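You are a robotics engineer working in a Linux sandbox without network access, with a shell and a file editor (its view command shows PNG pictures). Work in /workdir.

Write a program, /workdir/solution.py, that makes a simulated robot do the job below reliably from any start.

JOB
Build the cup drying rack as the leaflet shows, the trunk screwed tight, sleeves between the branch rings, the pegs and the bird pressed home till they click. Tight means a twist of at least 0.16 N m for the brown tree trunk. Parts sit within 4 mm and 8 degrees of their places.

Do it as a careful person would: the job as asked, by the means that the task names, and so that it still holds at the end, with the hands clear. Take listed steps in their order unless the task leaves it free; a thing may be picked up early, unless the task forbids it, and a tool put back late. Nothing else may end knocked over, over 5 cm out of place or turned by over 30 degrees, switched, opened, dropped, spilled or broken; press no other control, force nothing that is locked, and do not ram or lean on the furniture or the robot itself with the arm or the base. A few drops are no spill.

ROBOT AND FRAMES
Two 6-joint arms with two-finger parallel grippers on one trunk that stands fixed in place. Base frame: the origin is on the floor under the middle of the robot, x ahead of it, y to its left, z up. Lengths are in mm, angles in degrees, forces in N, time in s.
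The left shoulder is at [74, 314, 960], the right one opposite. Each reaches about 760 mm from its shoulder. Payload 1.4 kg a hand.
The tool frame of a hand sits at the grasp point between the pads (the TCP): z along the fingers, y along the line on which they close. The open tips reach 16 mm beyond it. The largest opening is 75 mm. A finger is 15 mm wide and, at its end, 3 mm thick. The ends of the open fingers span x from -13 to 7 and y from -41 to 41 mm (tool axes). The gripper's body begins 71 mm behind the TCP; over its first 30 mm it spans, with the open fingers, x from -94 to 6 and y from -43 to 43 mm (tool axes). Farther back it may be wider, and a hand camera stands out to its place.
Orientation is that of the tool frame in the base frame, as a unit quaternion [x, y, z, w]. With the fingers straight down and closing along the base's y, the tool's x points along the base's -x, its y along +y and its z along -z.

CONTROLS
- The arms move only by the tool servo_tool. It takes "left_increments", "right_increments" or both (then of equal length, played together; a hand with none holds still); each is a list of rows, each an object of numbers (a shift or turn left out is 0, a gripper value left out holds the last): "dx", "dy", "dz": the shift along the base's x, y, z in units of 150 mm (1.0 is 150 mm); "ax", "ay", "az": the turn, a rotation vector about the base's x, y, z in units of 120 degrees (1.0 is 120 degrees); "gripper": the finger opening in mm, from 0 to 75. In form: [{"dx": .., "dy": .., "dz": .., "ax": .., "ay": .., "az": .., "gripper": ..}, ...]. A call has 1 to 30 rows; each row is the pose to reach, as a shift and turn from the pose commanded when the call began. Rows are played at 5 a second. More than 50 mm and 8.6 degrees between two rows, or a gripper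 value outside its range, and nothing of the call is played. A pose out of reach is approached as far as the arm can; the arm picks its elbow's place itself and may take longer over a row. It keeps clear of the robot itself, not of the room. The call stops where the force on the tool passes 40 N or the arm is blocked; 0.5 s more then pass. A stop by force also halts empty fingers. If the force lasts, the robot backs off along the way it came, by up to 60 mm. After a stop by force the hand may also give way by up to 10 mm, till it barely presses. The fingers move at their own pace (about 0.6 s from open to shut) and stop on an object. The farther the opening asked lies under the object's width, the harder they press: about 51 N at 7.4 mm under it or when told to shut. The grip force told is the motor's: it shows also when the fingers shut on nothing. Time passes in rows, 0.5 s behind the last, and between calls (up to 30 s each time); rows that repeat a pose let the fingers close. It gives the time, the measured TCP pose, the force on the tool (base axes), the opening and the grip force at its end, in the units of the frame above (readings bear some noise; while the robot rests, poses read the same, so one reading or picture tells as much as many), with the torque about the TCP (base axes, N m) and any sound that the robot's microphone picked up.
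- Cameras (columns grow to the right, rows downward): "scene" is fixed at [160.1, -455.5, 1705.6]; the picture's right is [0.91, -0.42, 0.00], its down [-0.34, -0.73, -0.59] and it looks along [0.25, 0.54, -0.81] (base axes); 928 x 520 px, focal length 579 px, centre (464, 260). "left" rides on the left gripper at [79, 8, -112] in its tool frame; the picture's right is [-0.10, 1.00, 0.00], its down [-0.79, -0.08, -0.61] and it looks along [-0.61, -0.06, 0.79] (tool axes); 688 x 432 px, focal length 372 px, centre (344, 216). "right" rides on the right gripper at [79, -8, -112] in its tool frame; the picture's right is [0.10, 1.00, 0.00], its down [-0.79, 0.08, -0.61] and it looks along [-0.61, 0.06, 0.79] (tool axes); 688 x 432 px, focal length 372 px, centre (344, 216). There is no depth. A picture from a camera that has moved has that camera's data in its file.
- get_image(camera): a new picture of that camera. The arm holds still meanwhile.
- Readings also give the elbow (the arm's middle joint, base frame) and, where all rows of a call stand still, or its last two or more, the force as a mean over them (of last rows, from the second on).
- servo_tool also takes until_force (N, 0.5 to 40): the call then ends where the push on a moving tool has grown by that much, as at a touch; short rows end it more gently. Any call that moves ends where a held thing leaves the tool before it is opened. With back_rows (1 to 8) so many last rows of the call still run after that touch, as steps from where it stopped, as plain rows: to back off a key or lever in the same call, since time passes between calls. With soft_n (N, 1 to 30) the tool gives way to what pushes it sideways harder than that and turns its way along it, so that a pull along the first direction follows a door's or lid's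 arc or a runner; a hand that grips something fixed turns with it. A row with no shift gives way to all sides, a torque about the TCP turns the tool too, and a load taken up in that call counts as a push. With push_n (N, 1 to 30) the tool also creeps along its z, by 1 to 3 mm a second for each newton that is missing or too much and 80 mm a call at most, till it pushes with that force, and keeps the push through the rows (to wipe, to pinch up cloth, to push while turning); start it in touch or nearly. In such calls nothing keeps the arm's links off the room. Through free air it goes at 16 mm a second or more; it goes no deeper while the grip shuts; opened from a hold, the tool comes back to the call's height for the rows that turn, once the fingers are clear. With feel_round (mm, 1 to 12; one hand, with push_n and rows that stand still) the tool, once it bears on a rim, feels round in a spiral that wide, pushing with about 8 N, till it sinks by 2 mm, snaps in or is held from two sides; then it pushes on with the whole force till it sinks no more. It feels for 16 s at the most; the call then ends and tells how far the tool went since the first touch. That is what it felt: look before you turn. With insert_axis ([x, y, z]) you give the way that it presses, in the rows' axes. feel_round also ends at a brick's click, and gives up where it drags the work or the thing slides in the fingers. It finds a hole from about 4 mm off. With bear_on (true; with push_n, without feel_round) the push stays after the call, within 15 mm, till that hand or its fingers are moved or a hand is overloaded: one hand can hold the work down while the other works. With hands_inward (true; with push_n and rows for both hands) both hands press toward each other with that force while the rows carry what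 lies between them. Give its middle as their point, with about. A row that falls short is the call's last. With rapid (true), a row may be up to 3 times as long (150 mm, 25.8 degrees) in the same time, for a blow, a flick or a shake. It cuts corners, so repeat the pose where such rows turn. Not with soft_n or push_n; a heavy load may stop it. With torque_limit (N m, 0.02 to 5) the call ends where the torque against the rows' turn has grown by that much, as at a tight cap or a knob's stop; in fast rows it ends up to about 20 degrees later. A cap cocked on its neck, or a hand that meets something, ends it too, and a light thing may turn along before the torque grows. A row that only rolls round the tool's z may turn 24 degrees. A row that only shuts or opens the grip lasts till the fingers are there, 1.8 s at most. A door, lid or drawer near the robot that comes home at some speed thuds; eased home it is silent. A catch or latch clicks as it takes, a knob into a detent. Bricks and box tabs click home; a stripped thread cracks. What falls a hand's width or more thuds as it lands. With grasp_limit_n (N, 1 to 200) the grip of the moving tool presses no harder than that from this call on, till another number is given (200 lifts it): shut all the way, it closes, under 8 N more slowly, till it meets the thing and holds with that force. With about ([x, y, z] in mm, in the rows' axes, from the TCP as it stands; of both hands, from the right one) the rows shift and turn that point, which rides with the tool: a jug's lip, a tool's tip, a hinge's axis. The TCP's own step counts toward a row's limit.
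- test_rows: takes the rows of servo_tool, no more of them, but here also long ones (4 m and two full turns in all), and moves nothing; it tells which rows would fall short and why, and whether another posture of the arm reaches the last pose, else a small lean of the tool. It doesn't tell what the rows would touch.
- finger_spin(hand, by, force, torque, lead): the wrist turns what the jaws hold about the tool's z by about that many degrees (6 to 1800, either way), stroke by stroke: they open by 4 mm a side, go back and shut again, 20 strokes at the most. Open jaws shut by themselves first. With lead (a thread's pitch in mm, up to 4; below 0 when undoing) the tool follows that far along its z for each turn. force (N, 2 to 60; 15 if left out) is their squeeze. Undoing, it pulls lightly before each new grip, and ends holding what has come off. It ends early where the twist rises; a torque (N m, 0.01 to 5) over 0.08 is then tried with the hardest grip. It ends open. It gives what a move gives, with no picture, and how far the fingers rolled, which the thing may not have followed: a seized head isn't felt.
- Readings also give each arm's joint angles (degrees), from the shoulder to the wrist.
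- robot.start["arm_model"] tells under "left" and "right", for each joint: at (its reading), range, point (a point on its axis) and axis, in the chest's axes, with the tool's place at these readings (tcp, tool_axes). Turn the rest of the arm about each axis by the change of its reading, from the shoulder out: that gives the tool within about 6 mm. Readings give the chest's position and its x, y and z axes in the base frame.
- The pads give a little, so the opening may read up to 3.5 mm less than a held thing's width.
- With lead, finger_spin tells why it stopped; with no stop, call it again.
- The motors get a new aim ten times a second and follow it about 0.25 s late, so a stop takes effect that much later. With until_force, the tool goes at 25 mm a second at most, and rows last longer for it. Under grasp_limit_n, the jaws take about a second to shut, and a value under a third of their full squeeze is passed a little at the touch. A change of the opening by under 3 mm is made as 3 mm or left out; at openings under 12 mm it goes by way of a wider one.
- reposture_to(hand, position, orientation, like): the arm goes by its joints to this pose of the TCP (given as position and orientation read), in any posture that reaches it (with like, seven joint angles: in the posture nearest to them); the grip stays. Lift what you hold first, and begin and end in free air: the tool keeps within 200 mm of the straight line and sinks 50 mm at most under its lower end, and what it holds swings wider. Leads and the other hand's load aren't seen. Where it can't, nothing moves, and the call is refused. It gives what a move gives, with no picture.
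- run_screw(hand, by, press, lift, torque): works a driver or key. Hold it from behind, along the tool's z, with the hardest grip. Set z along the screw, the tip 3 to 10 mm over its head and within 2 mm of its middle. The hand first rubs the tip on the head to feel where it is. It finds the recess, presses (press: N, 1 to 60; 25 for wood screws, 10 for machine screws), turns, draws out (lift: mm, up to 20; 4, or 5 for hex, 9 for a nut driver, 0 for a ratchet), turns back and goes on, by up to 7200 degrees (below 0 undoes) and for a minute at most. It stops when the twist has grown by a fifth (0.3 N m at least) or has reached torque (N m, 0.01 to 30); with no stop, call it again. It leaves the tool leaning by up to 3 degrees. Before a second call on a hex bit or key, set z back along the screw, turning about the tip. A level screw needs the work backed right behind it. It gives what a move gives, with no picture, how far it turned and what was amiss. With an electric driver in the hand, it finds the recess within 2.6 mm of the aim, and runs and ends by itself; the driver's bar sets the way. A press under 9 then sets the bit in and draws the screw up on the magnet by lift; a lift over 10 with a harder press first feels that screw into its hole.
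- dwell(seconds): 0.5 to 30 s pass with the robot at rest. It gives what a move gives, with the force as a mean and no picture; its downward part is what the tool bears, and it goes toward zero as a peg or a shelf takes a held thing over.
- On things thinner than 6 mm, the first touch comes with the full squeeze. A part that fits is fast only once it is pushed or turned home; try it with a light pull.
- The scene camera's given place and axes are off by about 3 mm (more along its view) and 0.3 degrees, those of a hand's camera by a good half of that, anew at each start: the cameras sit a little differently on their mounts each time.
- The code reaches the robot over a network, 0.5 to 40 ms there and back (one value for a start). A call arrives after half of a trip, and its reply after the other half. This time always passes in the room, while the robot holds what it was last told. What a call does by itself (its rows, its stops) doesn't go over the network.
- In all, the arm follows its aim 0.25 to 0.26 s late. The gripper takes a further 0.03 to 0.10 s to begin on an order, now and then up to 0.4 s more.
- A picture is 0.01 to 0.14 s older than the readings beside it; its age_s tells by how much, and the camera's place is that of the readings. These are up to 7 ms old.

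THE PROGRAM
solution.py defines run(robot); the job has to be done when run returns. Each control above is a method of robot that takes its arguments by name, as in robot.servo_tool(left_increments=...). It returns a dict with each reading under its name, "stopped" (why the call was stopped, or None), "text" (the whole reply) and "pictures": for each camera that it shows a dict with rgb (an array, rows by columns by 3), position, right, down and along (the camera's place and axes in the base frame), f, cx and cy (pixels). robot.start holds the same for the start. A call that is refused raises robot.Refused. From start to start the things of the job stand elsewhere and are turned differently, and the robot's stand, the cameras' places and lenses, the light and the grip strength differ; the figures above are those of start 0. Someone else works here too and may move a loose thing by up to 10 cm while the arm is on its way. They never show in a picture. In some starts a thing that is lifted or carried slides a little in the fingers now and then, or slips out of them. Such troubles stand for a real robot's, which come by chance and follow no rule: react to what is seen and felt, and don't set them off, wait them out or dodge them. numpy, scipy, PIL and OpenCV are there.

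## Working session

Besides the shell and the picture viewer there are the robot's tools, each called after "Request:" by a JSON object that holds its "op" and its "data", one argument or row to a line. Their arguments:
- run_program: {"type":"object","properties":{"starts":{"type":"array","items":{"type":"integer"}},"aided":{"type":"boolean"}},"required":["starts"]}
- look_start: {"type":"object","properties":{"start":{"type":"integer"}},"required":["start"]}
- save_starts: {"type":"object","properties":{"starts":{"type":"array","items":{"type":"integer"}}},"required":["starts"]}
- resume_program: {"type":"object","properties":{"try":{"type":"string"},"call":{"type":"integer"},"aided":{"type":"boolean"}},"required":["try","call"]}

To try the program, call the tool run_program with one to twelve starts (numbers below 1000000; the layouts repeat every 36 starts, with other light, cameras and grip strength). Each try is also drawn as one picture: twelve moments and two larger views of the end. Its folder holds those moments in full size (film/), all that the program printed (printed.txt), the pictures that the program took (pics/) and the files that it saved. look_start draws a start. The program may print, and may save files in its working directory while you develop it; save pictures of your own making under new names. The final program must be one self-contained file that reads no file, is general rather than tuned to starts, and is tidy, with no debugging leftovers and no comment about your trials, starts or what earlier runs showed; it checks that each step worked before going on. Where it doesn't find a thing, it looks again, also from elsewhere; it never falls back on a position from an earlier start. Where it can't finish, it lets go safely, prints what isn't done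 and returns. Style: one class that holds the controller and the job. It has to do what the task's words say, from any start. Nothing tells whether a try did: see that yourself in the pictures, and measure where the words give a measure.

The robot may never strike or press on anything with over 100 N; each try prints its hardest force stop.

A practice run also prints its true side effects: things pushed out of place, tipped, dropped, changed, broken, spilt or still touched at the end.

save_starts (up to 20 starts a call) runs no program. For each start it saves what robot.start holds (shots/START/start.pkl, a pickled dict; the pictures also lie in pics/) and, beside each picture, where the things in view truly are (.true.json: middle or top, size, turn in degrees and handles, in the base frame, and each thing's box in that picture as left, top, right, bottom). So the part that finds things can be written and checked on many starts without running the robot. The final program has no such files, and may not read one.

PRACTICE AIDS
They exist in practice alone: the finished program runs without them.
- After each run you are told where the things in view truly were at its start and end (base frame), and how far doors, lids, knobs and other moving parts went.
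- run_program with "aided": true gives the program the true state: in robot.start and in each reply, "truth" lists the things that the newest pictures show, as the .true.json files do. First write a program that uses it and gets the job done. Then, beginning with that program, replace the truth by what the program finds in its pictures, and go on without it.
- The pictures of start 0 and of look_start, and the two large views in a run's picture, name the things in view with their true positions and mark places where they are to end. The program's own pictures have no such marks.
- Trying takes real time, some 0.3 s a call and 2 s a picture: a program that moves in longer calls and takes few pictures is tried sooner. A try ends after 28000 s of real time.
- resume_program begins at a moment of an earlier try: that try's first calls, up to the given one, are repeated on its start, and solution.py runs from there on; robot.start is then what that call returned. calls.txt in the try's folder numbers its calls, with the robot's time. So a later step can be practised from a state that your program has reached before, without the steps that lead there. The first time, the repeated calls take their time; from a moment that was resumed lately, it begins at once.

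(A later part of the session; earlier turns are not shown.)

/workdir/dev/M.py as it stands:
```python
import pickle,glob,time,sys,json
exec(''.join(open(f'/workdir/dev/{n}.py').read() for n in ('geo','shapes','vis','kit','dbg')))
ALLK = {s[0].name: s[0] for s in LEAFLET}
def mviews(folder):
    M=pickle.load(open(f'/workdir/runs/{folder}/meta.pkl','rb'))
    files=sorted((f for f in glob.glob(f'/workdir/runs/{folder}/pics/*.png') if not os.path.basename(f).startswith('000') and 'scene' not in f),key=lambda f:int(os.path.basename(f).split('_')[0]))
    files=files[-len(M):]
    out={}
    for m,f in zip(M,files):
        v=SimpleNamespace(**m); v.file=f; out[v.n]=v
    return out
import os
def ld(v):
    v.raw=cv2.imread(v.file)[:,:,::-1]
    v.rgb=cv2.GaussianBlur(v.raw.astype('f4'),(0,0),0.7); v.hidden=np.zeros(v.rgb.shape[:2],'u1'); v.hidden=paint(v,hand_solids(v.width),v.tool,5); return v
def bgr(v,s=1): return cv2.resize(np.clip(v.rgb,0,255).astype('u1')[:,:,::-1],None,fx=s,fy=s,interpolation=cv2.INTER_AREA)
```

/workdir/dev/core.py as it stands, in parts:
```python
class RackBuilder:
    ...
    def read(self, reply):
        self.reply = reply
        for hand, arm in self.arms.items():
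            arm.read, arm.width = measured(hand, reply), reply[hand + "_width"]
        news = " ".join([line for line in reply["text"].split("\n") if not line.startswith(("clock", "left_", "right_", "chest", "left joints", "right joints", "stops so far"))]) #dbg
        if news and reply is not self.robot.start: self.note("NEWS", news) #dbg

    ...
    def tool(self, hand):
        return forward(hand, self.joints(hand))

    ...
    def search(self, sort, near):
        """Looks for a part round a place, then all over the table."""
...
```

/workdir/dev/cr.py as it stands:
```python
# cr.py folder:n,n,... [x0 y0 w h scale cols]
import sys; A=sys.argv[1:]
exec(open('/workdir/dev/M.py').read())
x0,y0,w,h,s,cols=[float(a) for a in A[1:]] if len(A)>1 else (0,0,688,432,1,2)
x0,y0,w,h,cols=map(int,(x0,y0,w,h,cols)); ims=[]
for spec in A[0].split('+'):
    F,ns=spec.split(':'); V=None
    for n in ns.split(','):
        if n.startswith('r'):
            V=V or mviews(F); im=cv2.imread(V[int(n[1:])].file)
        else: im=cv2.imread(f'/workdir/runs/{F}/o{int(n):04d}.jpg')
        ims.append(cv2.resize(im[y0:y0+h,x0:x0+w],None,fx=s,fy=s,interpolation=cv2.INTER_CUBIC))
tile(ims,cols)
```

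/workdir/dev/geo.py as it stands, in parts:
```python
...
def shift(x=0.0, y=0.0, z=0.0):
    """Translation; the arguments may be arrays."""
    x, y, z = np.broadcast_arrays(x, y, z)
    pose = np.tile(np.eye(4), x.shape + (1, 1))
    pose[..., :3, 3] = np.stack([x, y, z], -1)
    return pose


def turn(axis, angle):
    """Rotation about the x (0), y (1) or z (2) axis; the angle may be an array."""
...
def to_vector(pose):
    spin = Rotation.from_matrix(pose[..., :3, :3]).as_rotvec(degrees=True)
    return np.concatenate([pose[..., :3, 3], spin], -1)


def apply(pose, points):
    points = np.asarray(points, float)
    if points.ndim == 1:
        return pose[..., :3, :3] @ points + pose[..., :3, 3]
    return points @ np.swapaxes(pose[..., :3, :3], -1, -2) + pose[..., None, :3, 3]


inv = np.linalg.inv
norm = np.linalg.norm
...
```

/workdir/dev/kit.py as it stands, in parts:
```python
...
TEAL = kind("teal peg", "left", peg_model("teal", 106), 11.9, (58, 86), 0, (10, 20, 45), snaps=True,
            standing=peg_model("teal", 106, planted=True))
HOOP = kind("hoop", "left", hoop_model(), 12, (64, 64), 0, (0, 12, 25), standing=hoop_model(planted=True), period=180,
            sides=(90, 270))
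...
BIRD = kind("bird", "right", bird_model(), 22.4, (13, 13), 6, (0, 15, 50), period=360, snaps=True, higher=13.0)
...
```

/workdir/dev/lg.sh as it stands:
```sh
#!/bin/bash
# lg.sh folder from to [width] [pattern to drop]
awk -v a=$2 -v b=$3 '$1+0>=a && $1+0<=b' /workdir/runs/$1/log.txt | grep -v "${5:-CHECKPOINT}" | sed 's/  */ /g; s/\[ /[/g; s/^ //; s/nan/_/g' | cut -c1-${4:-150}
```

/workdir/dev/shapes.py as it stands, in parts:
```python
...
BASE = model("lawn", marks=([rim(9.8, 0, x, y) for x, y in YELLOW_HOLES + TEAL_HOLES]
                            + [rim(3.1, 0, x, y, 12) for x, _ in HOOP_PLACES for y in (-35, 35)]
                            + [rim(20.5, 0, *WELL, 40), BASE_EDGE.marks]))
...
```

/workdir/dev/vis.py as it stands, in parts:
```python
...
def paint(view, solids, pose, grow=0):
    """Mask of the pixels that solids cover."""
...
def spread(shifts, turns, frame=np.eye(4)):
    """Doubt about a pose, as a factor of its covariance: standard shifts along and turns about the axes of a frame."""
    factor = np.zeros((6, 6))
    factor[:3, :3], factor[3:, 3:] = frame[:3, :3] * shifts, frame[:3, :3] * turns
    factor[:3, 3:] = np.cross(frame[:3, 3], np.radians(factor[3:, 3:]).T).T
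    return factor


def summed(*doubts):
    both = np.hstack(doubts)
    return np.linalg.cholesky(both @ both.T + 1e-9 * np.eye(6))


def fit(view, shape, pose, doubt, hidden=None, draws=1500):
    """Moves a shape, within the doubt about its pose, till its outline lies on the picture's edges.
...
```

Request:
{"op": "resume_program", "data": {
  "try": "042_start47",
  "call": 374,
  "aided": true
}}

```text
start 47: the program ran to its end; ended at 742 s after 27 calls; force stops 0; side effects: dryer tall is still touched; dryer tall does not stay where it was left; picture: runs/043_start47/film.png
truly, at the start (base frame, mm): green rack base middle [490.0, 31.0, 763.0], turned -83.0 degrees; white plate hoop middle [456.0, 360.0, 784.0], turned -90.0 degrees; white plate hoop middle [456.0, 320.0, 784.0], turned -90.0 degrees; white plate hoop middle [456.0, 280.0, 784.0], turned -90.0 degrees; white plate hoop middle [456.0, 240.0, 784.0], turned -90.0 degrees; blue spoon holder middle [432.0, -187.0, 775.0], turned 88.0 degrees; large green branch ring middle [626.0, -207.0, 762.0], turned 88.0 degrees; brown trunk sleeve middle [492.0, -305.0, 759.0], turned 165.0 degrees; medium orange branch ring middle [525.0, -199.0, 762.0], turned 88.0 degrees; brown trunk sleeve middle [475.0, -348.0, 759.0], turned 88.0 degrees; small pink branch ring middle [548.0, -305.0, 762.0], turned -99.0 degrees; short yellow peg middle [576.0, 375.0, 780.0], turned 90.0 degrees; short yellow peg middle [576.0, 325.0, 780.0], turned 90.0 degrees; short yellow peg middle [576.0, 275.0, 780.0], turned 90.0 degrees; short yellow peg middle [576.0, 225.0, 780.0], turned 90.0 degrees; tall teal peg middle [626.0, 375.0, 803.0], turned 90.0 degrees
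truly, at the end (base frame, mm): green rack base middle [426.0, 24.0, 763.0], turned 42.0 degrees; white plate hoop middle [456.0, 321.0, 784.0], turned -90.0 degrees; white plate hoop middle [456.0, 281.0, 784.0], turned -90.0 degrees; white plate hoop middle [456.0, 241.0, 784.0], turned -90.0 degrees; blue spoon holder middle [432.0, -187.0, 775.0], turned 88.0 degrees; large green branch ring middle [626.0, -207.0, 762.0], turned 88.0 degrees; brown trunk sleeve middle [492.0, -305.0, 759.0], turned 165.0 degrees; medium orange branch ring middle [525.0, -199.0, 762.0], turned 88.0 degrees; brown trunk sleeve middle [475.0, -348.0, 759.0], turned 88.0 degrees; small pink branch ring middle [548.0, -305.0, 762.0], turned -99.0 degrees; short yellow peg middle [465.0, 86.0, 784.0], turned 14.0 degrees; short yellow peg middle [518.0, 26.0, 784.0], turned 49.0 degrees; short yellow peg middle [491.0, 56.0, 784.0], turned 64.0 degrees; short yellow peg middle [438.0, 116.0, 784.0], turned 70.0 degrees; tall teal peg middle [626.0, 376.0, 803.0], turned 90.0 degrees; tall teal peg middle [582.0, 34.0, 768.0], turned 64.0 degrees
0 F [-2.7, 1.4, 4.1] M [0.13, 0.1, 0.04] lead [ 0.  0.  0.  0. -0.  0.] read [113.  -65.   -2.7] peg [376.4 143.7 803. ] 0 base [430.0, 24.0, 763.0] 40.0 0 False
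5 0 F [-6.5, 2.7, 10.1] M [0.17, 0.09, 0.05] lead [-0.1  3.1  1.   1.9 -0.1 -0. ] read [113.  -64.4  -5.2] peg [376.4 143.7 803. ] 0 base [430.0, 24.0, 763.0] 40.0 0 False
11 0 F [-3.1, 2.0, 16.2] M [0.22, 0.16, 0.02] lead [-0.   5.   3.1  3.2 -0.  -0.1] read [112.4 -63.9  -7.4] peg [376.4 143.7 803. ] 0 base [430.0, 24.0, 763.0] 40.0 0 False
18 0 F [-4.2, 1.8, 23.7] M [0.27, 0.24, 0.02] lead [ 0.1  7.   5.6  4.5  0.1 -0.1] read [111.5 -62.9 -10.6] peg [376.4 143.7 803. ] 0 base [430.0, 24.0, 763.0] 40.0 0 False
18 0 F [-5.7, 1.8, 24.0] M [0.33, 0.28, 0.04] lead [ 0.   7.1  5.8  4.4  0.  -0.1] read [112.1 -65.8 -11.4] peg [376.4 143.7 803. ] 0 base [430.0, 24.0, 763.0] 40.0 0 False
18 3 F [-1.5, -0.3, 3.4] M [0.13, 0.12, 0.02] lead [0. 0. 0. 0. 0. 0.] read [114.8 -71.   -3.8] peg [376.4 143.7 803. ] 0 base [430.0, 24.0, 763.0] 40.0 0 False
18 -3 F [-3.3, 1.4, 20.8] M [0.34, 0.41, 0.0] lead [0.  6.8 3.6 1.3 0.1 0. ] read [114.5 -75.  -11.4] peg [376.4 143.7 803. ] 0 base [430.0, 24.0, 763.0] 40.0 0 False
21 0 F [1.2, -0.9, 0.9] M [-0.02, 0.0, -0.02] lead [0. 0. 0. 0. 0. 0.] read [121.8 -92.  -15. ] peg [376.4 143.7 803. ] 0 base [430.0, 24.0, 763.0] 40.0 0 False
21 3 F [-3.1, 2.3, 3.7] M [0.12, 0.09, -0.03] lead [0. 0. 0. 0. 0. 0.] read [122.2 -91.8 -16. ] peg [376.4 143.7 803. ] 0 base [430.0, 24.0, 763.0] 40.0 0 False
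21 -3 F [-4.0, 2.2, 20.3] M [0.29, 0.42, -0.01] lead [-0.   6.7  6.2  4.1 -0.1 -0.1] read [123.2 -99.  -28.8] peg [376.4 143.7 803. ] 0 base [430.0, 24.0, 763.0] 40.0 0 False
24 0 F [-3.8, 2.1, 1.3] M [0.07, 0.04, 0.01] lead [0. 0. 0. 0. 0. 0.] read [ 127.3 -104.3  -69.3] peg [384.2 127.8 803. ] 0 base [426.0, 24.0, 763.0] 42.0 0 False
24 0 F [-7.7, 4.3, 2.0] M [0.0, -0.02, 0.01] lead [0. 0. 0. 0. 0. 0.] read [ 127.  -104.3  -71.2] peg [384.2 127.8 803. ] 0 base [426.0, 24.0, 763.0] 42.0 0 False
24 4 F [-11.0, 5.4, 0.2] M [-0.05, -0.07, -0.03] lead [0. 0. 0. 0. 0. 0.] read [ 125.2 -100.8  -73.8] peg [384.2 127.8 803. ] 0 base [426.0, 24.0, 763.0] 42.0 0 False
24 -4 F [-1.5, 1.9, 25.0] M [0.28, 0.18, 0.04] lead [ 0.   7.4  8.3 -0.1  0.   0.1] read [ 123.4 -101.1  -84. ] peg [384.2 127.8 803. ] 0 base [426.0, 24.0, 763.0] 42.0 0 False
seated 5 calls 401 real 475
```

```bash
cd /workdir; python3 dev/cr.py 042_start47:367,371,r371,r398+042_start57:369,r369 200 130 300 260 2 3
```

```text
(no output)
```

View /workdir/z.png

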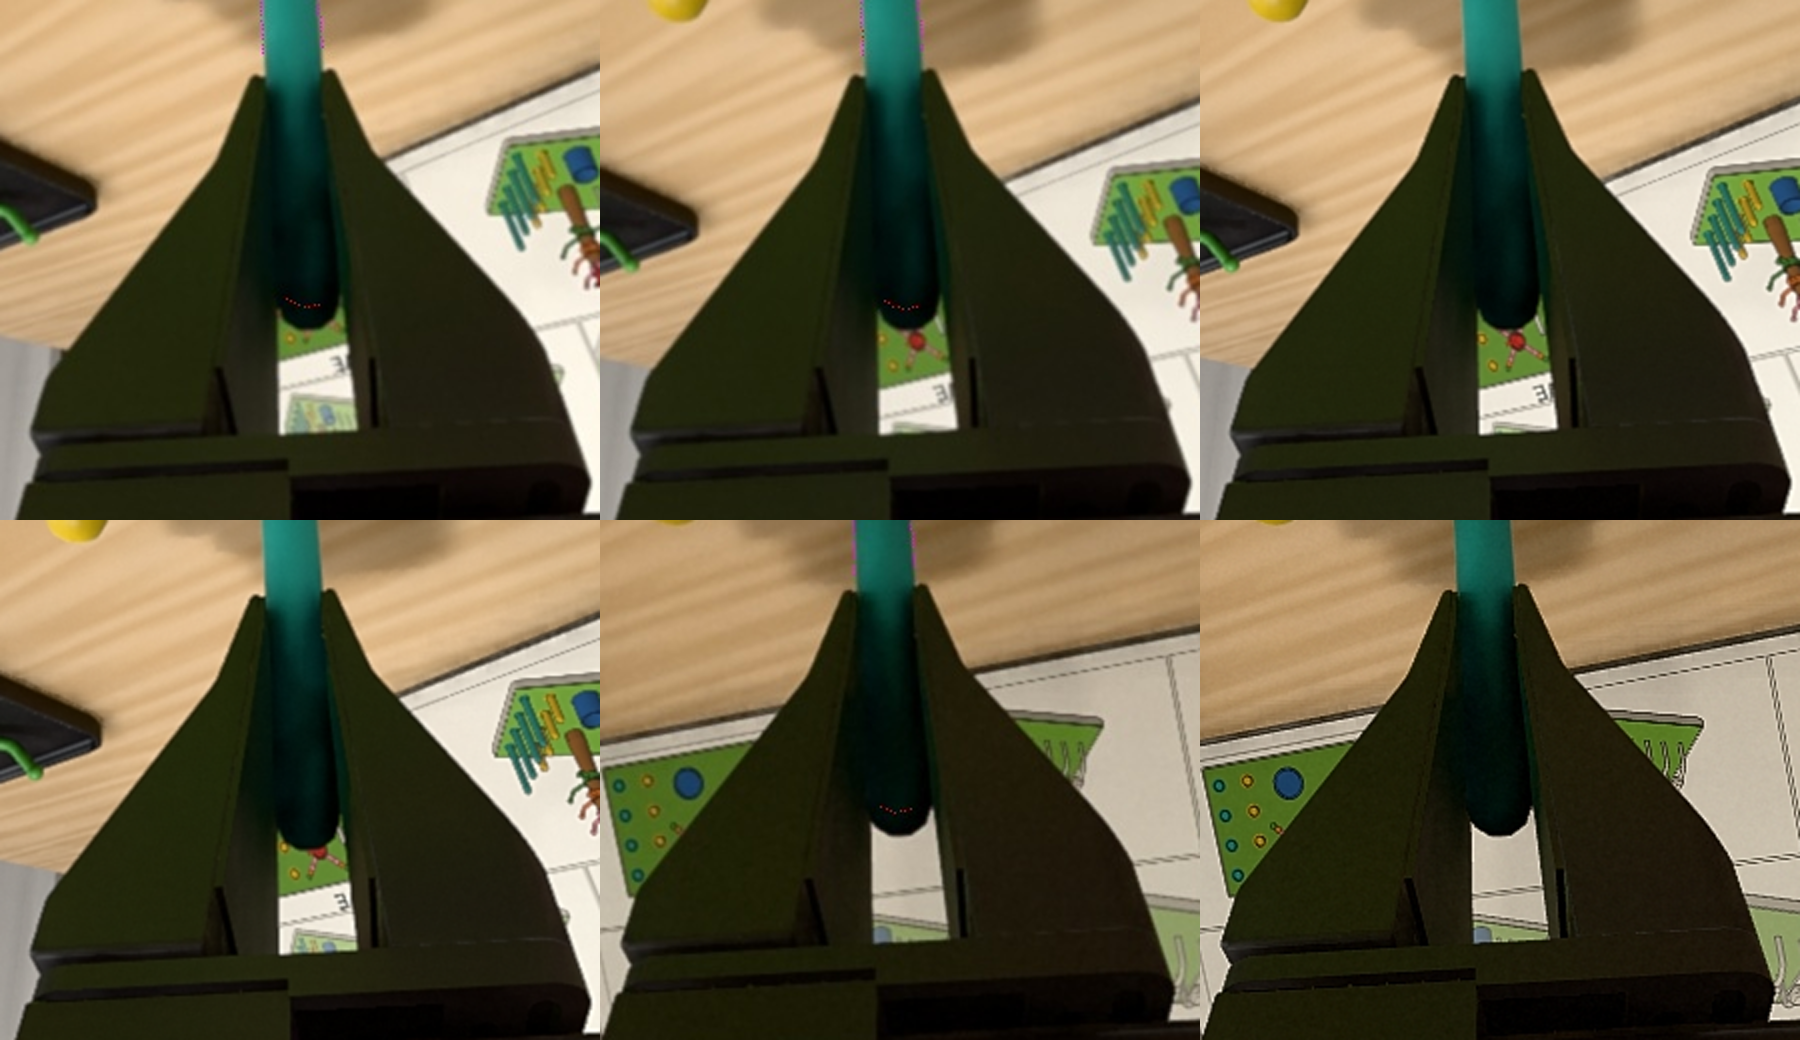

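```bash
cd /workdir; python3 dev/cr.py 042_start47:367,371,r371+042_start57:365,369,r369 200 0 300 130 2 3
```

```text
(no output)
```

View /workdir/z.png

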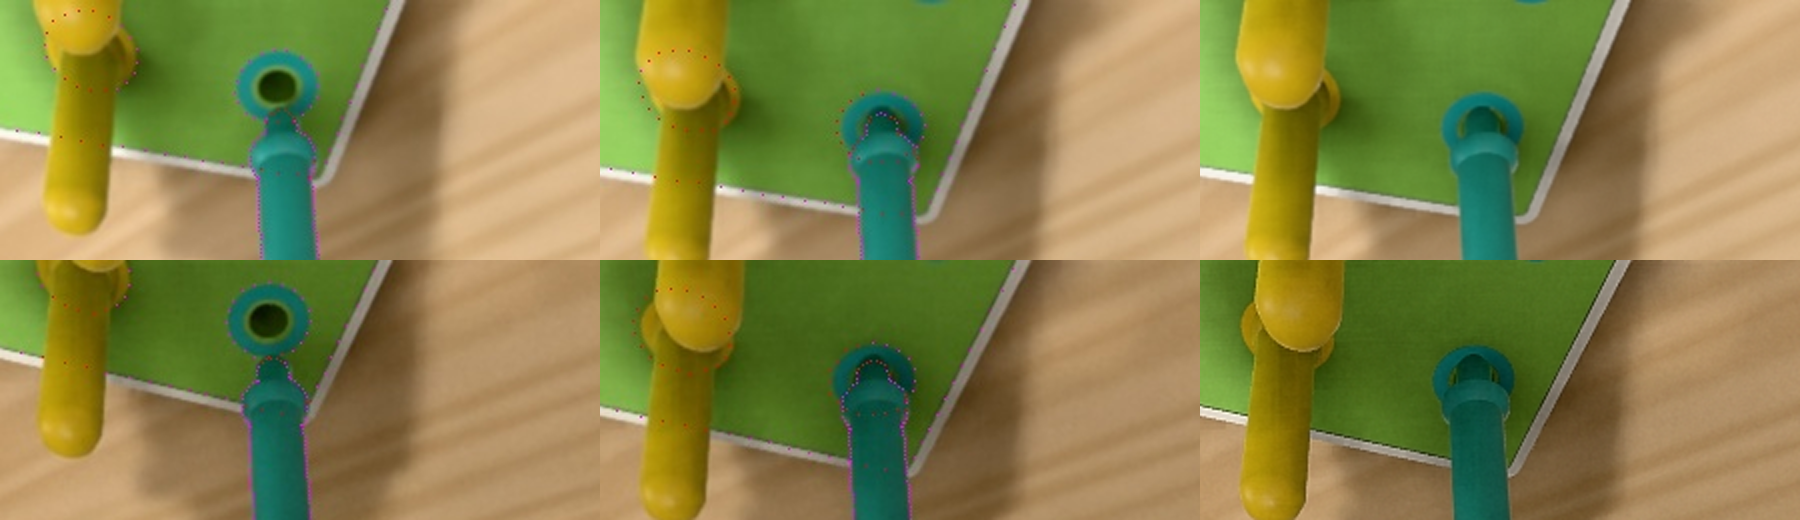

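```bash
cd /workdir/dev; cat M.py; cat > t3.py <<'E'
exec(open('M.py').read())
for F,n in (('042_start47',367),('042_start57',365)):
    v=[v for v in mviews(F) if v.n==n][0]; ld(v)
    for r in range(255,300,6): print(r, v.rgb[r,353].round(), v.rgb[r,310].round())
E
python3 t3.py; cd ..; dev/lg.sh 042_start47 333 345 190;  dev/lg.sh 042_start57 337 350 190
```

```text
import pickle,glob,time,sys,json
exec(''.join(open(f'/workdir/dev/{n}.py').read() for n in ('geo','shapes','vis','kit','dbg')))
ALLK = {s[0].name: s[0] for s in LEAFLET}
def mviews(folder):
    M=pickle.load(open(f'/workdir/runs/{folder}/meta.pkl','rb'))
    files=sorted((f for f in glob.glob(f'/workdir/runs/{folder}/pics/*.png') if not os.path.basename(f).startswith('000') and 'scene' not in f),key=lambda f:int(os.path.basename(f).split('_')[0]))
    files=files[-len(M):]
    out={}
    for m,f in zip(M,files):
        v=SimpleNamespace(**m); v.file=f; out[v.n]=v
    return out
import os
def ld(v):
    v.raw=cv2.imread(v.file)[:,:,::-1]
    v.rgb=cv2.GaussianBlur(v.raw.astype('f4'),(0,0),0.7); v.hidden=np.zeros(v.rgb.shape[:2],'u1'); v.hidden=paint(v,hand_solids(v.width),v.tool,5); return v
def bgr(v,s=1): return cv2.resize(np.clip(v.rgb,0,255).astype('u1')[:,:,::-1],None,fx=s,fy=s,interpolation=cv2.INTER_AREA)
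333 CHECK yellow peg 0.62/69 [0.6 -0. 4.2] lean 1.2 yaw 0.5 click True base 0.18/35 by [0. 0. 0. 0. 0. 0.]
333 plan teal peg [608. 351. 749.] worth 18.4 margin 11.7
333 take teal peg [608. 351. 749.] tilt 25 z 78 [5. 57. 57. 42. 0. 0.]
336 seen 0.94/137 [8.1 -2.8 -0.1 1.8 0.2 0. ]
341 grip 10.7 off [4.1 -0.8 2.8 0. 0.5 0.1] moved [-0.7 -0.6 0. ]
344 lifted held 0.85/93 w0.85 by [-1.4 0.7 -1.2 -0.7 1. -0. ] sw -0.4
344 enter margin 17.2 [-26. 50. 66. 38. 1. 2.]
337 CHECK yellow peg 0.95/96 [-0.3 0.1 0.6] lean 0.5 yaw 0.4 click True base 0.90/186 by [3.3 -4. 1.6 -0.2 -0. 0.1]
337 plan teal peg [614. 329. 749.] worth 18.4 margin 10.4
337 take teal peg [614. 329. 749.] tilt 25 z 78 [3. 58. 54. 43. -1. -2.]
340 seen 0.83/130 [6. 7.2 0.1 5.8 0.4 0. ]
345 grip 10.6 off [1.5 0.7 1.2 -0.1 0.1 0.1] moved [-0. -1. -0.2]
348 lifted held 0.84/96 w0.84 by [-1. 0.5 -0.7 -0.7 0.9 0.1] sw -0.3
348 enter margin 19.0 [-23. 47. 71. 36. -1. -1.]
350 at [92.8 -26.1 31. ] lean 0.4 held 0.87/99 by [-0.4 0. -0.3 -0. 0.3 -0. ] sw -0.4 base 1.00/82 by [0.7 -1.2 1. -0.5 -0.2 -0.1]Traceback (most recent call last):
  File "/workdir/dev/t3.py", line 3, in <module>
    v=[v for v in mviews(F) if v.n==n][0]; ld(v)
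                               ^^^
AttributeError: 'int' object has no attribute 'n'
```

```bash
cd /workdir/dev; sed -i 's/v=\[v for v in mviews(F) if v.n==n\]\[0\]/v=mviews(F)[n]/' t3.py; python3 t3.py; cd ..; python3 dev/cr.py 042_start47:336,344+042_start57:340,348 250 0 200 330 2 4; grep -h -A1 "take teal" runs/042_start*/log.txt | grep seen | sed 's/  */ /g' | awk '{printf "%s|", substr($0,index($0,"seen")+5)}' | cut -c1-2000
```

```text
255 [ 2. 25. 20.] [33. 40. 10.]
261 [ 1. 25. 20.] [33. 40. 11.]
267 [ 1. 26. 22.] [32. 40. 10.]
273 [ 1. 19. 15.] [33. 40. 12.]
279 [ 1. 15. 12.] [31. 37. 11.]
285 [ 0. 15. 13.] [31. 36. 10.]
291 [ 1. 15. 12.] [30. 34.  9.]
297 [143. 114.  64.] [32. 36. 10.]
255 [ 0. 13.  8.] [29. 28.  6.]
261 [ 1. 15. 10.] [25. 24.  2.]
267 [ 2. 16. 10.] [27. 27.  6.]
273 [ 2. 16. 11.] [31. 31.  8.]
279 [0. 7. 3.] [28. 27.  7.]
285 [1. 2. 0.] [27. 24.  9.]
291 [202. 191. 173.] [29. 24. 12.]
297 [200. 190. 172.] [28. 22. 11.]
0.97/146 [ 4.7 5.6 -0.2 0.4 0. -0. ]|0.99/153 [4.8 2.7 0. 0.4 0. 0. ]|0.99/161 [ 2.2 2.5 2.1 0.5 0.9 -0. ]|0.99/172 [ 1.4 4.5 -0. 0.6 0.4 0. ]|0.96/134 [ 3.7 -0. 0.5 0.4 0.5 0. ]|0.94/130 [ 2.1 -0.1 0.1 0.3 0.3 0. ]|0.98/136 [ 2.7 -0.1 0.6 0.7 0.7 0. ]|0.96/135 [ 6.6 -1.2 0.5 0.5 0.3 0. ]|1.00/141 [ 4.7 2. 0.3 0.8 0.1 -0. ]|0.99/138 [ 1.3 1.2 0.2 0.9 0.3 -0. ]|0.98/134 [1.6 1.5 0.2 0.8 0.4 0. ]|0.96/137 [4.1 0.5 0.3 0.8 0.1 0. ]|0.94/137 [ 8.1 -2.8 -0.1 1.8 0.2 0. ]|0.77/124 [ 7.7 -3.5 -0.7 0. -0.5 -0. ]|0.99/153 [6.3 1.3 1.3 0.5 0.4 0. ]|0.99/157 [-0.7 1.9 1.1 0.7 0.4 0. ]|0.91/127 [ 0.4 -0.3 0.4 0.2 0.4 0. ]|0.92/119 [ 1.2 -0.4 0.6 0.3 0.5 0. ]|0.94/132 [-2.3 -0.5 0.4 0.2 0.3 -0. ]|0.97/156 [-0.6 -1. 1.1 0.3 0.7 0. ]|0.97/153 [1.5 4. 0.3 0.9 0.1 0. ]|0.98/128 [-2.1 1.2 -0.5 0.8 -0. -0. ]|0.98/136 [ 3.2 -1.9 -0.3 0.8 -0.3 0.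 ]|0.94/132 [ 3.3 -0.5 0.2 0.4 -0.1 0. ]|0.96/151 [3.3 1.3 0.8 0.7 0.3 0. ]|0.71/109 [ 5.3 0.3 -1.1 1.1 -0.6 0. ]|0.95/147 [ 4.3 -0.6 -0.2 0.5 -0.2 0. ]|0.98/159 [ 1.1 -2.3 -0.7 1. -0. 0. ]|0.83/130 [6. 7.2 0.1 5.8 0.4 0. ]|0.86/120 [6.5 7.1 0.4 1.8 0. 0. ]|1.00/155 [ 4.6 7.1 0.5 0.8 0.2 -0. ]|0.97/154 [ 1.9 2.3 -0.7 0.6 -0.1 -0. ]|0.71/109 [ 6.4 5. -0.5 0.3 -0.3 0. ]|0.98/148 [3.7 5.8 0.5 0.4 0. 0. ]|0.81/125 [ 7.5 4. -0.6 0.7 -0.5 0. ]|0.95/165 [ 8.6 4.5 -0.3 0.8 0.1 0. ]|0.97/135 [0.5 0.7 0.5 0.7 0.5 0. ]|0.75/92 [ 5.4 -1.6 -0.3 0.5 -0.3 0. ]|0.96/134 [5.6 0.9 0.7 0.8 0.6 0. ]|0.78/119 [ 4.5 0.8 -0.3 1.1 0.1 0. ]|1.00/153 [ 4.2 -2.4 -0.9 0.6 -0.2 0. ]|0.98/137 [ 0.1 4.2 -0.4 0.6 -0. -0. ]|0.92/128 [ 3.9 3. 0. 0.7 -0.2 -0. ]|1.00/136 [ 5.6 -2.3 -0.1 0.7 -0.2 0. ]|1.00/154 [ 4. 0.6 -0.3 0.7 -0. -0. ]|0.99/138 [2. 0.4 0.1 1. 0.3 0. ]|0.98/133 [ 4. -1.3 -0.2 0.7 0. -0. ]|0.99/137 [ 5.9 0.1 -0.1 0.6 -0.2 0. ]|
```

View /workdir/z.png

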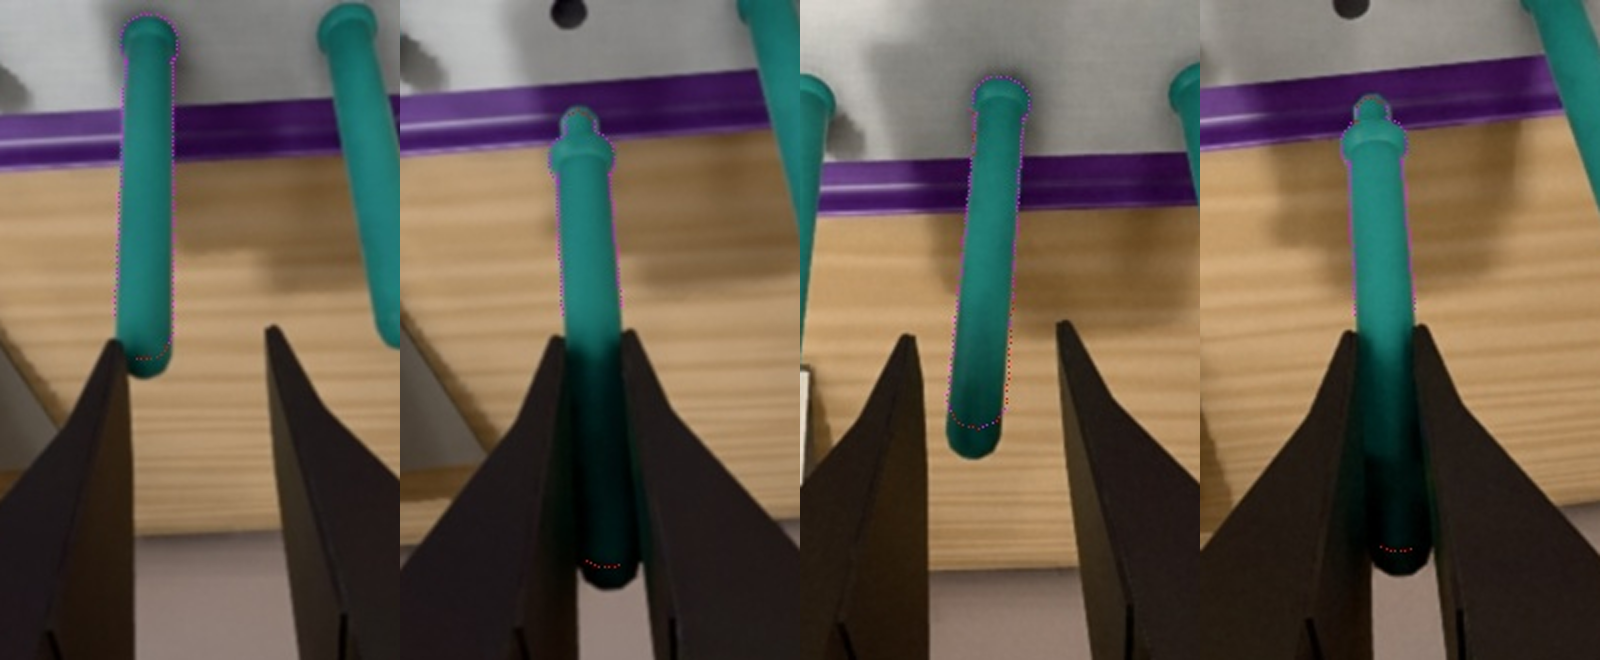

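```bash
cd /workdir/dev; cat > t4.py <<'E'
exec(open('M.py').read())
import re
for F in sorted(glob.glob('/workdir/runs/042_start*')):
    F=os.path.basename(F); V=mviews(F); T=dict(pickle.load(open(f'/workdir/runs/{F}/truth.pkl','rb')))
    L=open(f'/workdir/runs/{F}/log.txt').read().split('\n'); out=[]
    for a,b in zip(L,L[1:]):
        if 'take teal' in a and 'seen' in b:
            n=int(b.split()[0]); p=np.array([float(x) for x in re.search(r'\[(.*?)\]',a)[1].split()])
            c=[t for t in T[n] if 'teal' in t['name']]
            if not c: out.append('-'); continue
            t=min(c,key=lambda t:norm(np.array(t['centre'][:2])-p[:2]))
            out.append('%s t%s'%((np.array(t['centre'])-p).round().astype(int).tolist(),t.get('tilt')))
    print(F,*out)
print(T[n][0])
E
python3 t4.py
```

```text
042_start39 [22, 82, 54] t0 [19, 129, 54] t0 [16, 29, 55] t0 [22, -19, 54] t0
042_start45 [-6, -4, 54] t0 [-6, 97, 54] t0 [-7, -5, 54] t0 [-56, -101, 58] t0
042_start46 [10, 145, 54] t0 [7, 44, 54] t0 [8, -7, 54] t0 [-2, -165, 58] t0
042_start47 [18, 25, 54] t0 [16, 128, 54] t0 [19, -20, 54] t0 [-116, -185, 58] t0
042_start50 [8, 42, 54] t0 [7, 93, 54] t0 [5, 143, 54] t0 [8, -9, 54] t0
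042_start52 [-2, 15, 54] t0 [-53, -260, 58] t0 [-46, -213, 58] t0 [-44, -160, 58] t0
042_start53 [22, 43, 54] t0 [32, 92, 54] t0 [39, 141, 54] t0 [14, -10, 54] t0
042_start57 [12, 98, 54] t0 [13, 148, 54] t0 [13, 49, 54] t0 [9, 92, 50] t0
042_start58 [20, 100, 54] t0 [19, 151, 54] t0 [19, 51, 54] t0 [20, 1, 54] t0
042_start68 [-3, 83, 54] t0 [2, 133, 54] t0 [3, 33, 54] t0 [6, -17, 54] t0
042_start69 [3, 51, 54] t0 [-1, 7, 54] t0 [-21, -157, 58] t0 [-21, -213, 58] t0
042_start70 [6, 102, 54] t0 [-2, 1, 54] t0 [3, -258, 58] t1 [9, -157, 58] t0
{'name': 'green rack base', 'centre': [363.0, -27.0, 763.0], 'size': [266.0, 176.0, 36.0], 'yaw': 35.0, 'tilt': 0, 'foot_top_z': [745.0, 781.0]}
```

```bash
cd /workdir/dev; cat > t5.py <<'E'
exec(open('M.py').read())
import re
for F in sorted(glob.glob('/workdir/runs/042_start*')):
    F=os.path.basename(F); V=mviews(F)
    L=open(f'/workdir/runs/{F}/log.txt').read().split('\n'); k=0
    for a,b in zip(L,L[1:]):
        if 'take teal' in a and 'seen' in b and k<2:
            k+=1
            n=int(b.split()[0]); p=np.array([float(x) for x in re.search(r'\[(.*?)\]',a)[1].split()]); v=ld(V[n])
            pose=shift(*p); d=np.array([float(x) for x in re.search(r'\[(.*?)\]',b)[1].split()]); pose=pose@shift(*d[:3])
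            ray=v.pose[:3,3]-apply(pose,(0,0,12)); ray/=ray[2]
            R=[]
            for dz in np.arange(-6,19,3.):
                f=fit(v,TEAL.standing,shift(*(ray*dz))@pose,spread((2,2,1.5),(.6,.6,.1)),draws=800); R.append(f)
            f=max(R,key=lambda f:f.share)
            R=[fit(v,TEAL.standing,pose@shift(z=12)@turn(1,a)@shift(z=-12),spread((2,2,1),(.6,.8,.1)),draws=800) for a in np.arange(-3,6,1.5)]
            g=max(R,key=lambda f:f.share)
            print(F[4:],p[0],b.split()[2],'| z: %.2f'%f.share,to_vector(inv(pose)@f.pose)[[0,2,4]].round(1),'sw %.1f'%f.swell,'| lean %.2f'%g.share,to_vector(inv(pose)@g.pose)[[0,2,4]].round(1),'sw %.1f'%g.swell)
T=pickle.load(open(f'/workdir/runs/{F}/truth.pkl','rb'))
print([t for t in T[5][1]+T[-1][1] if 'teal' in t['name']][0])
E
python3 t5.py
```

```text
start39 604.0 0.97/146 | z: 0.97 [ 1.7 -1.6  0.7] sw -0.0 | lean 0.99 [ 1.9 -2.6  1.8] sw 0.1
start39 607.0 0.99/153 | z: 0.99 [-0.2 -0.2  0.1] sw -0.4 | lean 0.99 [-0.2 -0.1  0. ] sw -0.4
start45 505.0 0.96/134 | z: 0.99 [-0.3  0.4  0.4] sw -0.2 | lean 0.98 [-0.1  0.1  0.5] sw -0.2
start45 506.0 0.94/130 | z: 0.95 [-0.   0.1  0.4] sw -0.1 | lean 0.95 [ 0.  -0.   0.4] sw -0.1
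start46 459.0 1.00/141 | z: 1.00 [ 0.6 -1.4  0.7] sw -0.1 | lean 1.00 [-0.4  0.5 -0.1] sw -0.2
start46 462.0 0.99/138 | z: 1.00 [-1.   1.6 -0.2] sw -0.3 | lean 0.99 [-0.2  0.3  0.1] sw -0.0
start47 608.0 0.94/137 | z: 0.94 [-5.7  8.2  0.5] sw -1.1 | lean 0.99 [-1.4  0.9  5. ] sw -0.2
start47 610.0 0.77/124 | z: 0.99 [ 0.3  3.2 -0.2] sw -0.3 | lean 0.99 [2.2 0.1 1.8] sw 0.1
start50 568.0 0.91/127 | z: 0.94 [-1.7  3.9 -0.7] sw -0.5 | lean 0.91 [0.2 0.7 0.1] sw -0.0
start50 569.0 0.92/119 | z: 0.94 [-1.6  2.7 -0. ] sw -0.4 | lean 0.92 [0.1 0.7 0.2] sw -0.0
start52 523.0 0.97/153 | z: 0.98 [-1.2  1.5 -0.5] sw -0.6 | lean 0.97 [-0.4  0.6 -0.3] sw -0.4
start52 525.0 0.98/128 | z: 0.98 [-1.4  1.5 -0.4] sw -0.5 | lean 0.98 [-0.2  0.2 -0.3] sw -0.3
start53 611.0 0.96/151 | z: 0.99 [ 2.1 -2.7  1.4] sw 0.3 | lean 0.97 [ 1.1 -2.   1.7] sw -0.0
start53 601.0 0.71/109 | z: 0.99 [ 0.4  3.3 -0.7] sw -0.2 | lean 0.97 [ 2.6 -0.2  1.1] sw 0.3
start57 614.0 0.83/130 | z: 0.85 [ 0.1 -0.1  0.5] sw -0.6 | lean 0.87 [ 0.1 -0.6  1.7] sw -0.5
start57 613.0 0.86/120 | z: 1.00 [0.9 2.1 0.7] sw 0.0 | lean 1.00 [1.2 1.8 0.8] sw 0.1
start58 610.0 0.71/109 | z: 0.99 [2.3 0.2 1. ] sw 0.1 | lean 0.99 [1.9 0.8 0.8] sw -0.0
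start58 611.0 0.98/148 | z: 0.99 [ 0.9 -1.1  0.5] sw -0.4 | lean 0.99 [-0.3  1.3 -0.9] sw -0.7
start68 579.0 0.97/135 | z: 0.99 [-0.1  0.4  0.4] sw -0.2 | lean 0.98 [ 0.3 -0.5  0.8] sw -0.1
start68 574.0 0.75/92 | z: 0.95 [ 4.4 -2.3  1.4] sw 0.2 | lean 0.96 [2.3 1.2 0.3] sw -0.3
start69 473.0 1.00/153 | z: 1.00 [ 2.1 -2.8  1. ] sw -0.1 | lean 1.00 [-0.1  0.8 -0.8] sw -0.5
start69 477.0 0.98/137 | z: 0.99 [ 1.3 -1.9  0.6] sw -0.3 | lean 0.99 [ 0.1  0.8 -0.4] sw -0.6
start70 461.0 1.00/154 | z: 1.00 [ 2.2 -2.5  1.1] sw 0.0 | lean 1.00 [ 0.   1.1 -0.7] sw -0.4
start70 469.0 0.99/138 | z: 0.99 [-2.2  3.2 -0.8] sw -0.6 | lean 0.99 [-0.3 -0.2  0.2] sw -0.2
{'name': 'tall teal peg', 'centre': [467.0, 325.0, 803.0], 'size': [15.0, 15.0, 106.0], 'yaw': 87.0, 'tilt': 0, 'foot_top_z': [750.0, 856.0]}
```

```bash
cd /workdir/dev; cat > t6.py <<'E'
import pickle,glob,os
for F in sorted(glob.glob('/workdir/runs/04[12]_start*')):
    seen={}
    for n,T in pickle.load(open(F+'/truth.pkl','rb')):
        for t in T:
            if any(k in t['name'] for k in ('peg','hoop')) and t.get('tilt',0)>=2 and t['centre'][2] in range(778,787) or 'teal' in t['name'] and t.get('tilt',0)>=2 and 800<t['centre'][2]<806:
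                if 'yellow' in t['name'] and t['centre'][2]>782: continue
                seen.setdefault((t['name'][:11],round(t['centre'][0]/20),round(t['centre'][1]/20)),(n,t['tilt'],t['centre'][2]))
    print(os.path.basename(F),[(k[0],)+v for k,v in seen.items()])
E
python3 t6.py | cut -c1-260
```

```text
041_start38 []
041_start39 []
041_start45 []
041_start50 []
041_start51 []
041_start52 []
041_start55 []
041_start57 []
041_start62 []
041_start64 []
041_start68 []
041_start69 [('white plate', 999, 3, 785.0)]
042_start39 []
042_start45 []
042_start46 []
042_start47 []
042_start50 []
042_start52 []
042_start53 []
042_start57 []
042_start58 []
042_start68 []
042_start69 []
042_start70 []
```

```bash
cd /workdir/dev; cat > t7.py <<'E'
exec(open('M.py').read())
import re,collections
R=collections.defaultdict(list)
for F in sorted(glob.glob('/workdir/runs/042_start*')):
    F=os.path.basename(F); V=mviews(F)
    L=[l for l in open(f'/workdir/runs/{F}/log.txt').read().split('\n') if l]
    for i,a in enumerate(L):
        if 'dropped' not in a: continue
        j=i+1
        while ' at [' not in L[j]: j+=1
        n=int(L[j].split()[0]); v=ld(V[n]); K=ALLK[v.kind]
        k=j
        while not any(w in L[k] for w in ('MISS','TROUBLE','CHECK ')): k+=1
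        early='snap' in ' '.join(L[i:j]); ok='CHECK ' in L[k]
        if early or not K.snaps and K is not HOOP: continue
        hid=v.hidden|paint(v,K.shape.solids,v.tool@v.grasp,3)
        for nm,s in v.seated: hid|=paint(v,ALLK[nm].standing.solids,v.base@s,4)
        foot=inv(v.base)@v.tool@v.grasp; cam=inv(v.base)@v.pose
        f=fit(v,BASE,v.base,summed(spread((2,2,3),(.4,.4,.8),foot),spread(.5,.3,cam)),hid,draws=3000)
        p=(inv(f.pose)@v.tool@v.grasp)[:3,3]; old=[float(x) for x in re.search(r'at \[(.*?)\]',L[j])[1].split()]
        d=to_vector(inv(foot)@inv(v.base)@f.pose@foot)
        R[v.kind,ok].append((p[2]-(172 if K is BIRD else 0),old[2]-(172 if K is BIRD else 0),f.share,float(re.search(r'base (\S+)/',L[j])[1]),d[2],norm(d[3:5])))
for k,r in sorted(R.items()):
    r=np.array(r); print(k,len(r)); 
    for i,nm in enumerate(('z','oldz','share','oldshare','dz','dtilt')): print('   ',nm,np.percentile(r[:,i],[0,10,50,90,100]).round(2))
E
python3 t7.py
```

```text
('bird', False) 5
    z [-12.8  -10.72  -4.49  -1.12   0.74]
    oldz [-10.4   -9.08  -1.2    2.42   4.5 ]
    share [0.   0.   0.   0.55 0.92]
    oldshare [0.   0.   0.   0.58 0.96]
    dz [-1.67 -1.   -0.    0.    0.  ]
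    dtilt [0.   0.   0.   0.29 0.48]
('bird', True) 9
    z [-12.95 -12.49  -9.73  -8.48  -7.57]
    oldz [-9.7  -9.54 -9.1  -8.48 -8.4 ]
    share [0.   0.   0.95 1.   1.  ]
    oldshare [0.   0.   0.95 0.98 0.98]
    dz [-3.16 -3.05 -1.82  0.    0.  ]
    dtilt [0.   0.   0.23 0.55 0.62]
('hoop', False) 32
    z [-3.86 -1.97 -0.02  1.57  2.55]
    oldz [-8.   -3.42 -0.05  0.79  2.1 ]
    share [0.92 0.96 0.98 1.   1.  ]
    oldshare [0.92 0.93 0.97 0.99 1.  ]
    dz [-2.3  -1.69 -1.25 -0.94 -0.8 ]
    dtilt [0.02 0.12 0.21 0.61 0.82]
('hoop', True) 48
    z [-12.33 -10.8   -8.75  -4.25   0.1 ]
    oldz [-12.3  -11.69  -9.5   -5.05  -2.  ]
    share [0.91 0.95 0.97 1.   1.  ]
    oldshare [0.92 0.93 0.97 1.   1.  ]
    dz [-2.06 -1.5  -0.93 -0.64 -0.24]
    dtilt [0.03 0.07 0.17 0.3  0.76]
('teal peg', False) 31
    z [-9.75 -8.53 -2.11  1.99  3.9 ]
    oldz [-10.5  -9.6  -4.5   0.8   1.3]
    share [0.96 0.97 1.   1.   1.  ]
    oldshare [0.64 0.7  0.89 0.97 1.  ]
    dz [-5.16 -4.84 -2.96 -2.46 -1.66]
    dtilt [0.01 0.17 0.29 0.47 0.64]
('teal peg', True) 45
    z [-7.99 -6.57 -5.31 -4.63 -4.16]
    oldz [-8.3  -7.52 -6.1  -5.34 -5.  ]
    share [0.91 0.94 0.99 1.   1.  ]
    oldshare [0.7  0.78 0.96 1.   1.  ]
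    dz [-4.6  -3.74 -2.21 -1.14 -0.7 ]
    dtilt [0.09 0.18 0.35 0.44 0.53]
('yellow peg', False) 4
    z [-2.02 -1.69 -0.22  1.02  1.25]
    oldz [-3.9  -3.27 -1.1   0.72  1.2 ]
    share [0.92 0.93 0.97 0.99 0.99]
    oldshare [0.78 0.8  0.89 0.97 0.99]
    dz [-4.18 -3.8  -2.58 -1.82 -1.64]
    dtilt [0.19 0.23 0.33 0.45 0.5 ]
('yellow peg', True) 48
    z [-6.61 -6.2  -5.37 -4.62 -4.5 ]
    oldz [-7.7  -6.93 -6.   -5.27 -5.  ]
    share [0.86 0.91 0.97 1.   1.  ]
    oldshare [0.72 0.79 0.92 0.99 1.  ]
    dz [-4.17 -3.47 -2.56 -1.5  -1.13]
    dtilt [0.15 0.31 0.41 0.58 0.93]
```

```bash
cd /workdir; grep -h -B1 "pressed 24" runs/04[12]_start*/log.txt | grep -c "heard: snap"; grep -h -B1 "pressed 30" runs/04[12]_start*/log.txt | grep -c "heard: snap";  grep -h -B1 "pressed 18" runs/04[12]_start*/log.txt | grep -c "heard: snap"; n=$(grep "CHECK hoop 0.[0-4]" runs/042_start52/log.txt | head -1 | awk '{print $1}'); dev/lg.sh 042_start52 $((n-32)) $((n+12)) 150 "lined\|CHECKPOINT"; echo; dev/lg.sh 042_start70 765 830 150 "lined\|CHECKPOINT"
```

```text
2
0
163
510 dropped [-31.6 -0.5 -2. ]
513 at [-31.1 1.9 -0.6] lean 1.0 held 0.84/84 by [0.7 -0.7 -5.1 1.2 -0.4 -0.1] sw 0.2 base 0.96/159 by [1.1 -0.6 -0.9 0. -0.1 0. ]
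513 MISS hoop 5 True
518 at [-33.4 -1.7 4.4] lean 1.1 held 0.88/153 by [-0.9 -4.7 -6.7 -0.8 0.3 0.1] sw -0.8 base 0.95/177 by [0.3 -0.3 0.1 -0. 0. -0. ]
520 dropped [-32.1 0.4 -1.6]
523 at [-31.8 0.4 0.3] lean 1.4 held 0.84/81 by [0.4 -3. -5.4 -0.9 -0. 0. ] sw 0.2 base 0.97/164 by [1. -0.4 -1.1 0.1 0. 0.1]
523 MISS hoop 6 True
528 at [-31.1 -0.6 7. ] lean 0.4 held 0.86/151 by [-0.7 -2.9 -7.2 0.9 0.1 -0.1] sw -0.8 base 0.99/183 by [0.5 0.4 -0.4 0.3 0. -0.1]
531 dropped [-29.1 -0.3 -0.6]
534 at [-27. 0.3 -7.3] lean 3.6 held 0.74/93 w0.90 SLID by [2.5 0.3 -7.2 1.6 -2.1 0. ] sw 0.3 base 0.96/168 by [1.5 -0.9 -1. -0.1 -0.1 0.3]
534 IN hoop attempt 7 bias [0.3 -4. -7.3] True
539 CHECK hoop 0.06/15 [0. 0.6 -2. ] lean 1.9 yaw -6.6 click False base 0.85/143 by [0.4 0.4 0.5 -0. -0.1 -0.1]
542 CHECK hoop 0.12/14 [0. -0.1 -0.9] lean 1.5 yaw 0.3 click False base 0.84/168 by [0.2 1.5 -0.8 0. -0. 0.5]
544 CHECK hoop 0.15/30 [0.3 0.1 -0.7] lean 3.1 yaw -1.8 click False base 0.84/162 by [-2.2 -1. 1. -0.2 -0.1 -0.2]
548 route 3 lack -1 gap 40 [40. 4.] tried 35

765 lifted held 0.69/38 w0.86 SLID by [3.2 0.6 -6.5 -7.5 11.4 20.2] sw -0.4
765 enter margin 4.2 [45. 15. 94. 43. 3. 18.]
767 at [16.3 33.5 201.1] lean 0.6 held 0.88/44 by [0.9 -0.1 -0.3 -0.1 0.1 -1.5] sw -0.5 base 1.00/17 tru 0.00/0 gre 0.96/72 sle 0.00/0 ora 0.91/107 sl
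771 at [15.6 39.4 181.7] lean 0.8 held 0.84/42 by [-0.1 0.1 0. -0. 0.1 1. ] sw -0.4 base 0.93/25 tru 0.00/0 gre 0.92/113 sle 1.00/19 ora 0.92/198 sle 
777 at [14.8 36.3 181. ] lean 0.6 held 0.88/45 by [-0. -0.2 0. -0.1 0. -1. ] sw -0.4 base 1.00/16 tru 0.00/0 gre 0.94/117 sle 1.00/27 ora 0.91/195 sle
778 dropped [13.9 36.4 166.8]
781 at [14.4 35.4 164.9] lean 2.8 held 0.90/45 by [-0.1 -0.1 0. -0.1 0. 0.5] sw -0.4 base 0.96/25 tru 0.00/0 gre 0.91/204 sle 1.00/32 ora 0.84/179 sle
781 IN bird attempt 0 bias [-0.5 0.5 -7.1] True
782 pressed 18 [12.5 34.9 163.2]
783 pressed 24 [7. 34.9 152. ]
784 pressed 30 [4.6 35.6 147.1]
784 TROUBLE the bird did not click
789 search base 1.00 85 [362.16 -33.01 765.4 0.16 0.51 33.8 ]
793 set down [456.2 -360.3 745.5] [456. -358.2 749. ]
795 plan bird [456. -360. 749.] worth 16.4 margin 3.2
795 take bird [456. -360. 749.] tilt 10 z 19 [-8. 42. 97. 31. -1. -8.]
797 seen 0.07/7 [0.6 9.7 0.1 0. 0. -0. ]
801 tray 0.78 [375. -331. 2.]
803 tray 0.90 [375. -334. 1.]
805 tray 0.93 [375. -331. 2.]
807 tray 0.94 [372. -331. 2.]
809 tray 0.97 [372. -331. 2.]
811 tray 0.97 [372. -331. 2.]
813 tray 0.97 [372. -331. 2.]
825 TROUBLE the bird was not where it had been
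829 search base 1.00 76 [362.22 -32.36 765.01 -1.21 0.25 33.98]
```

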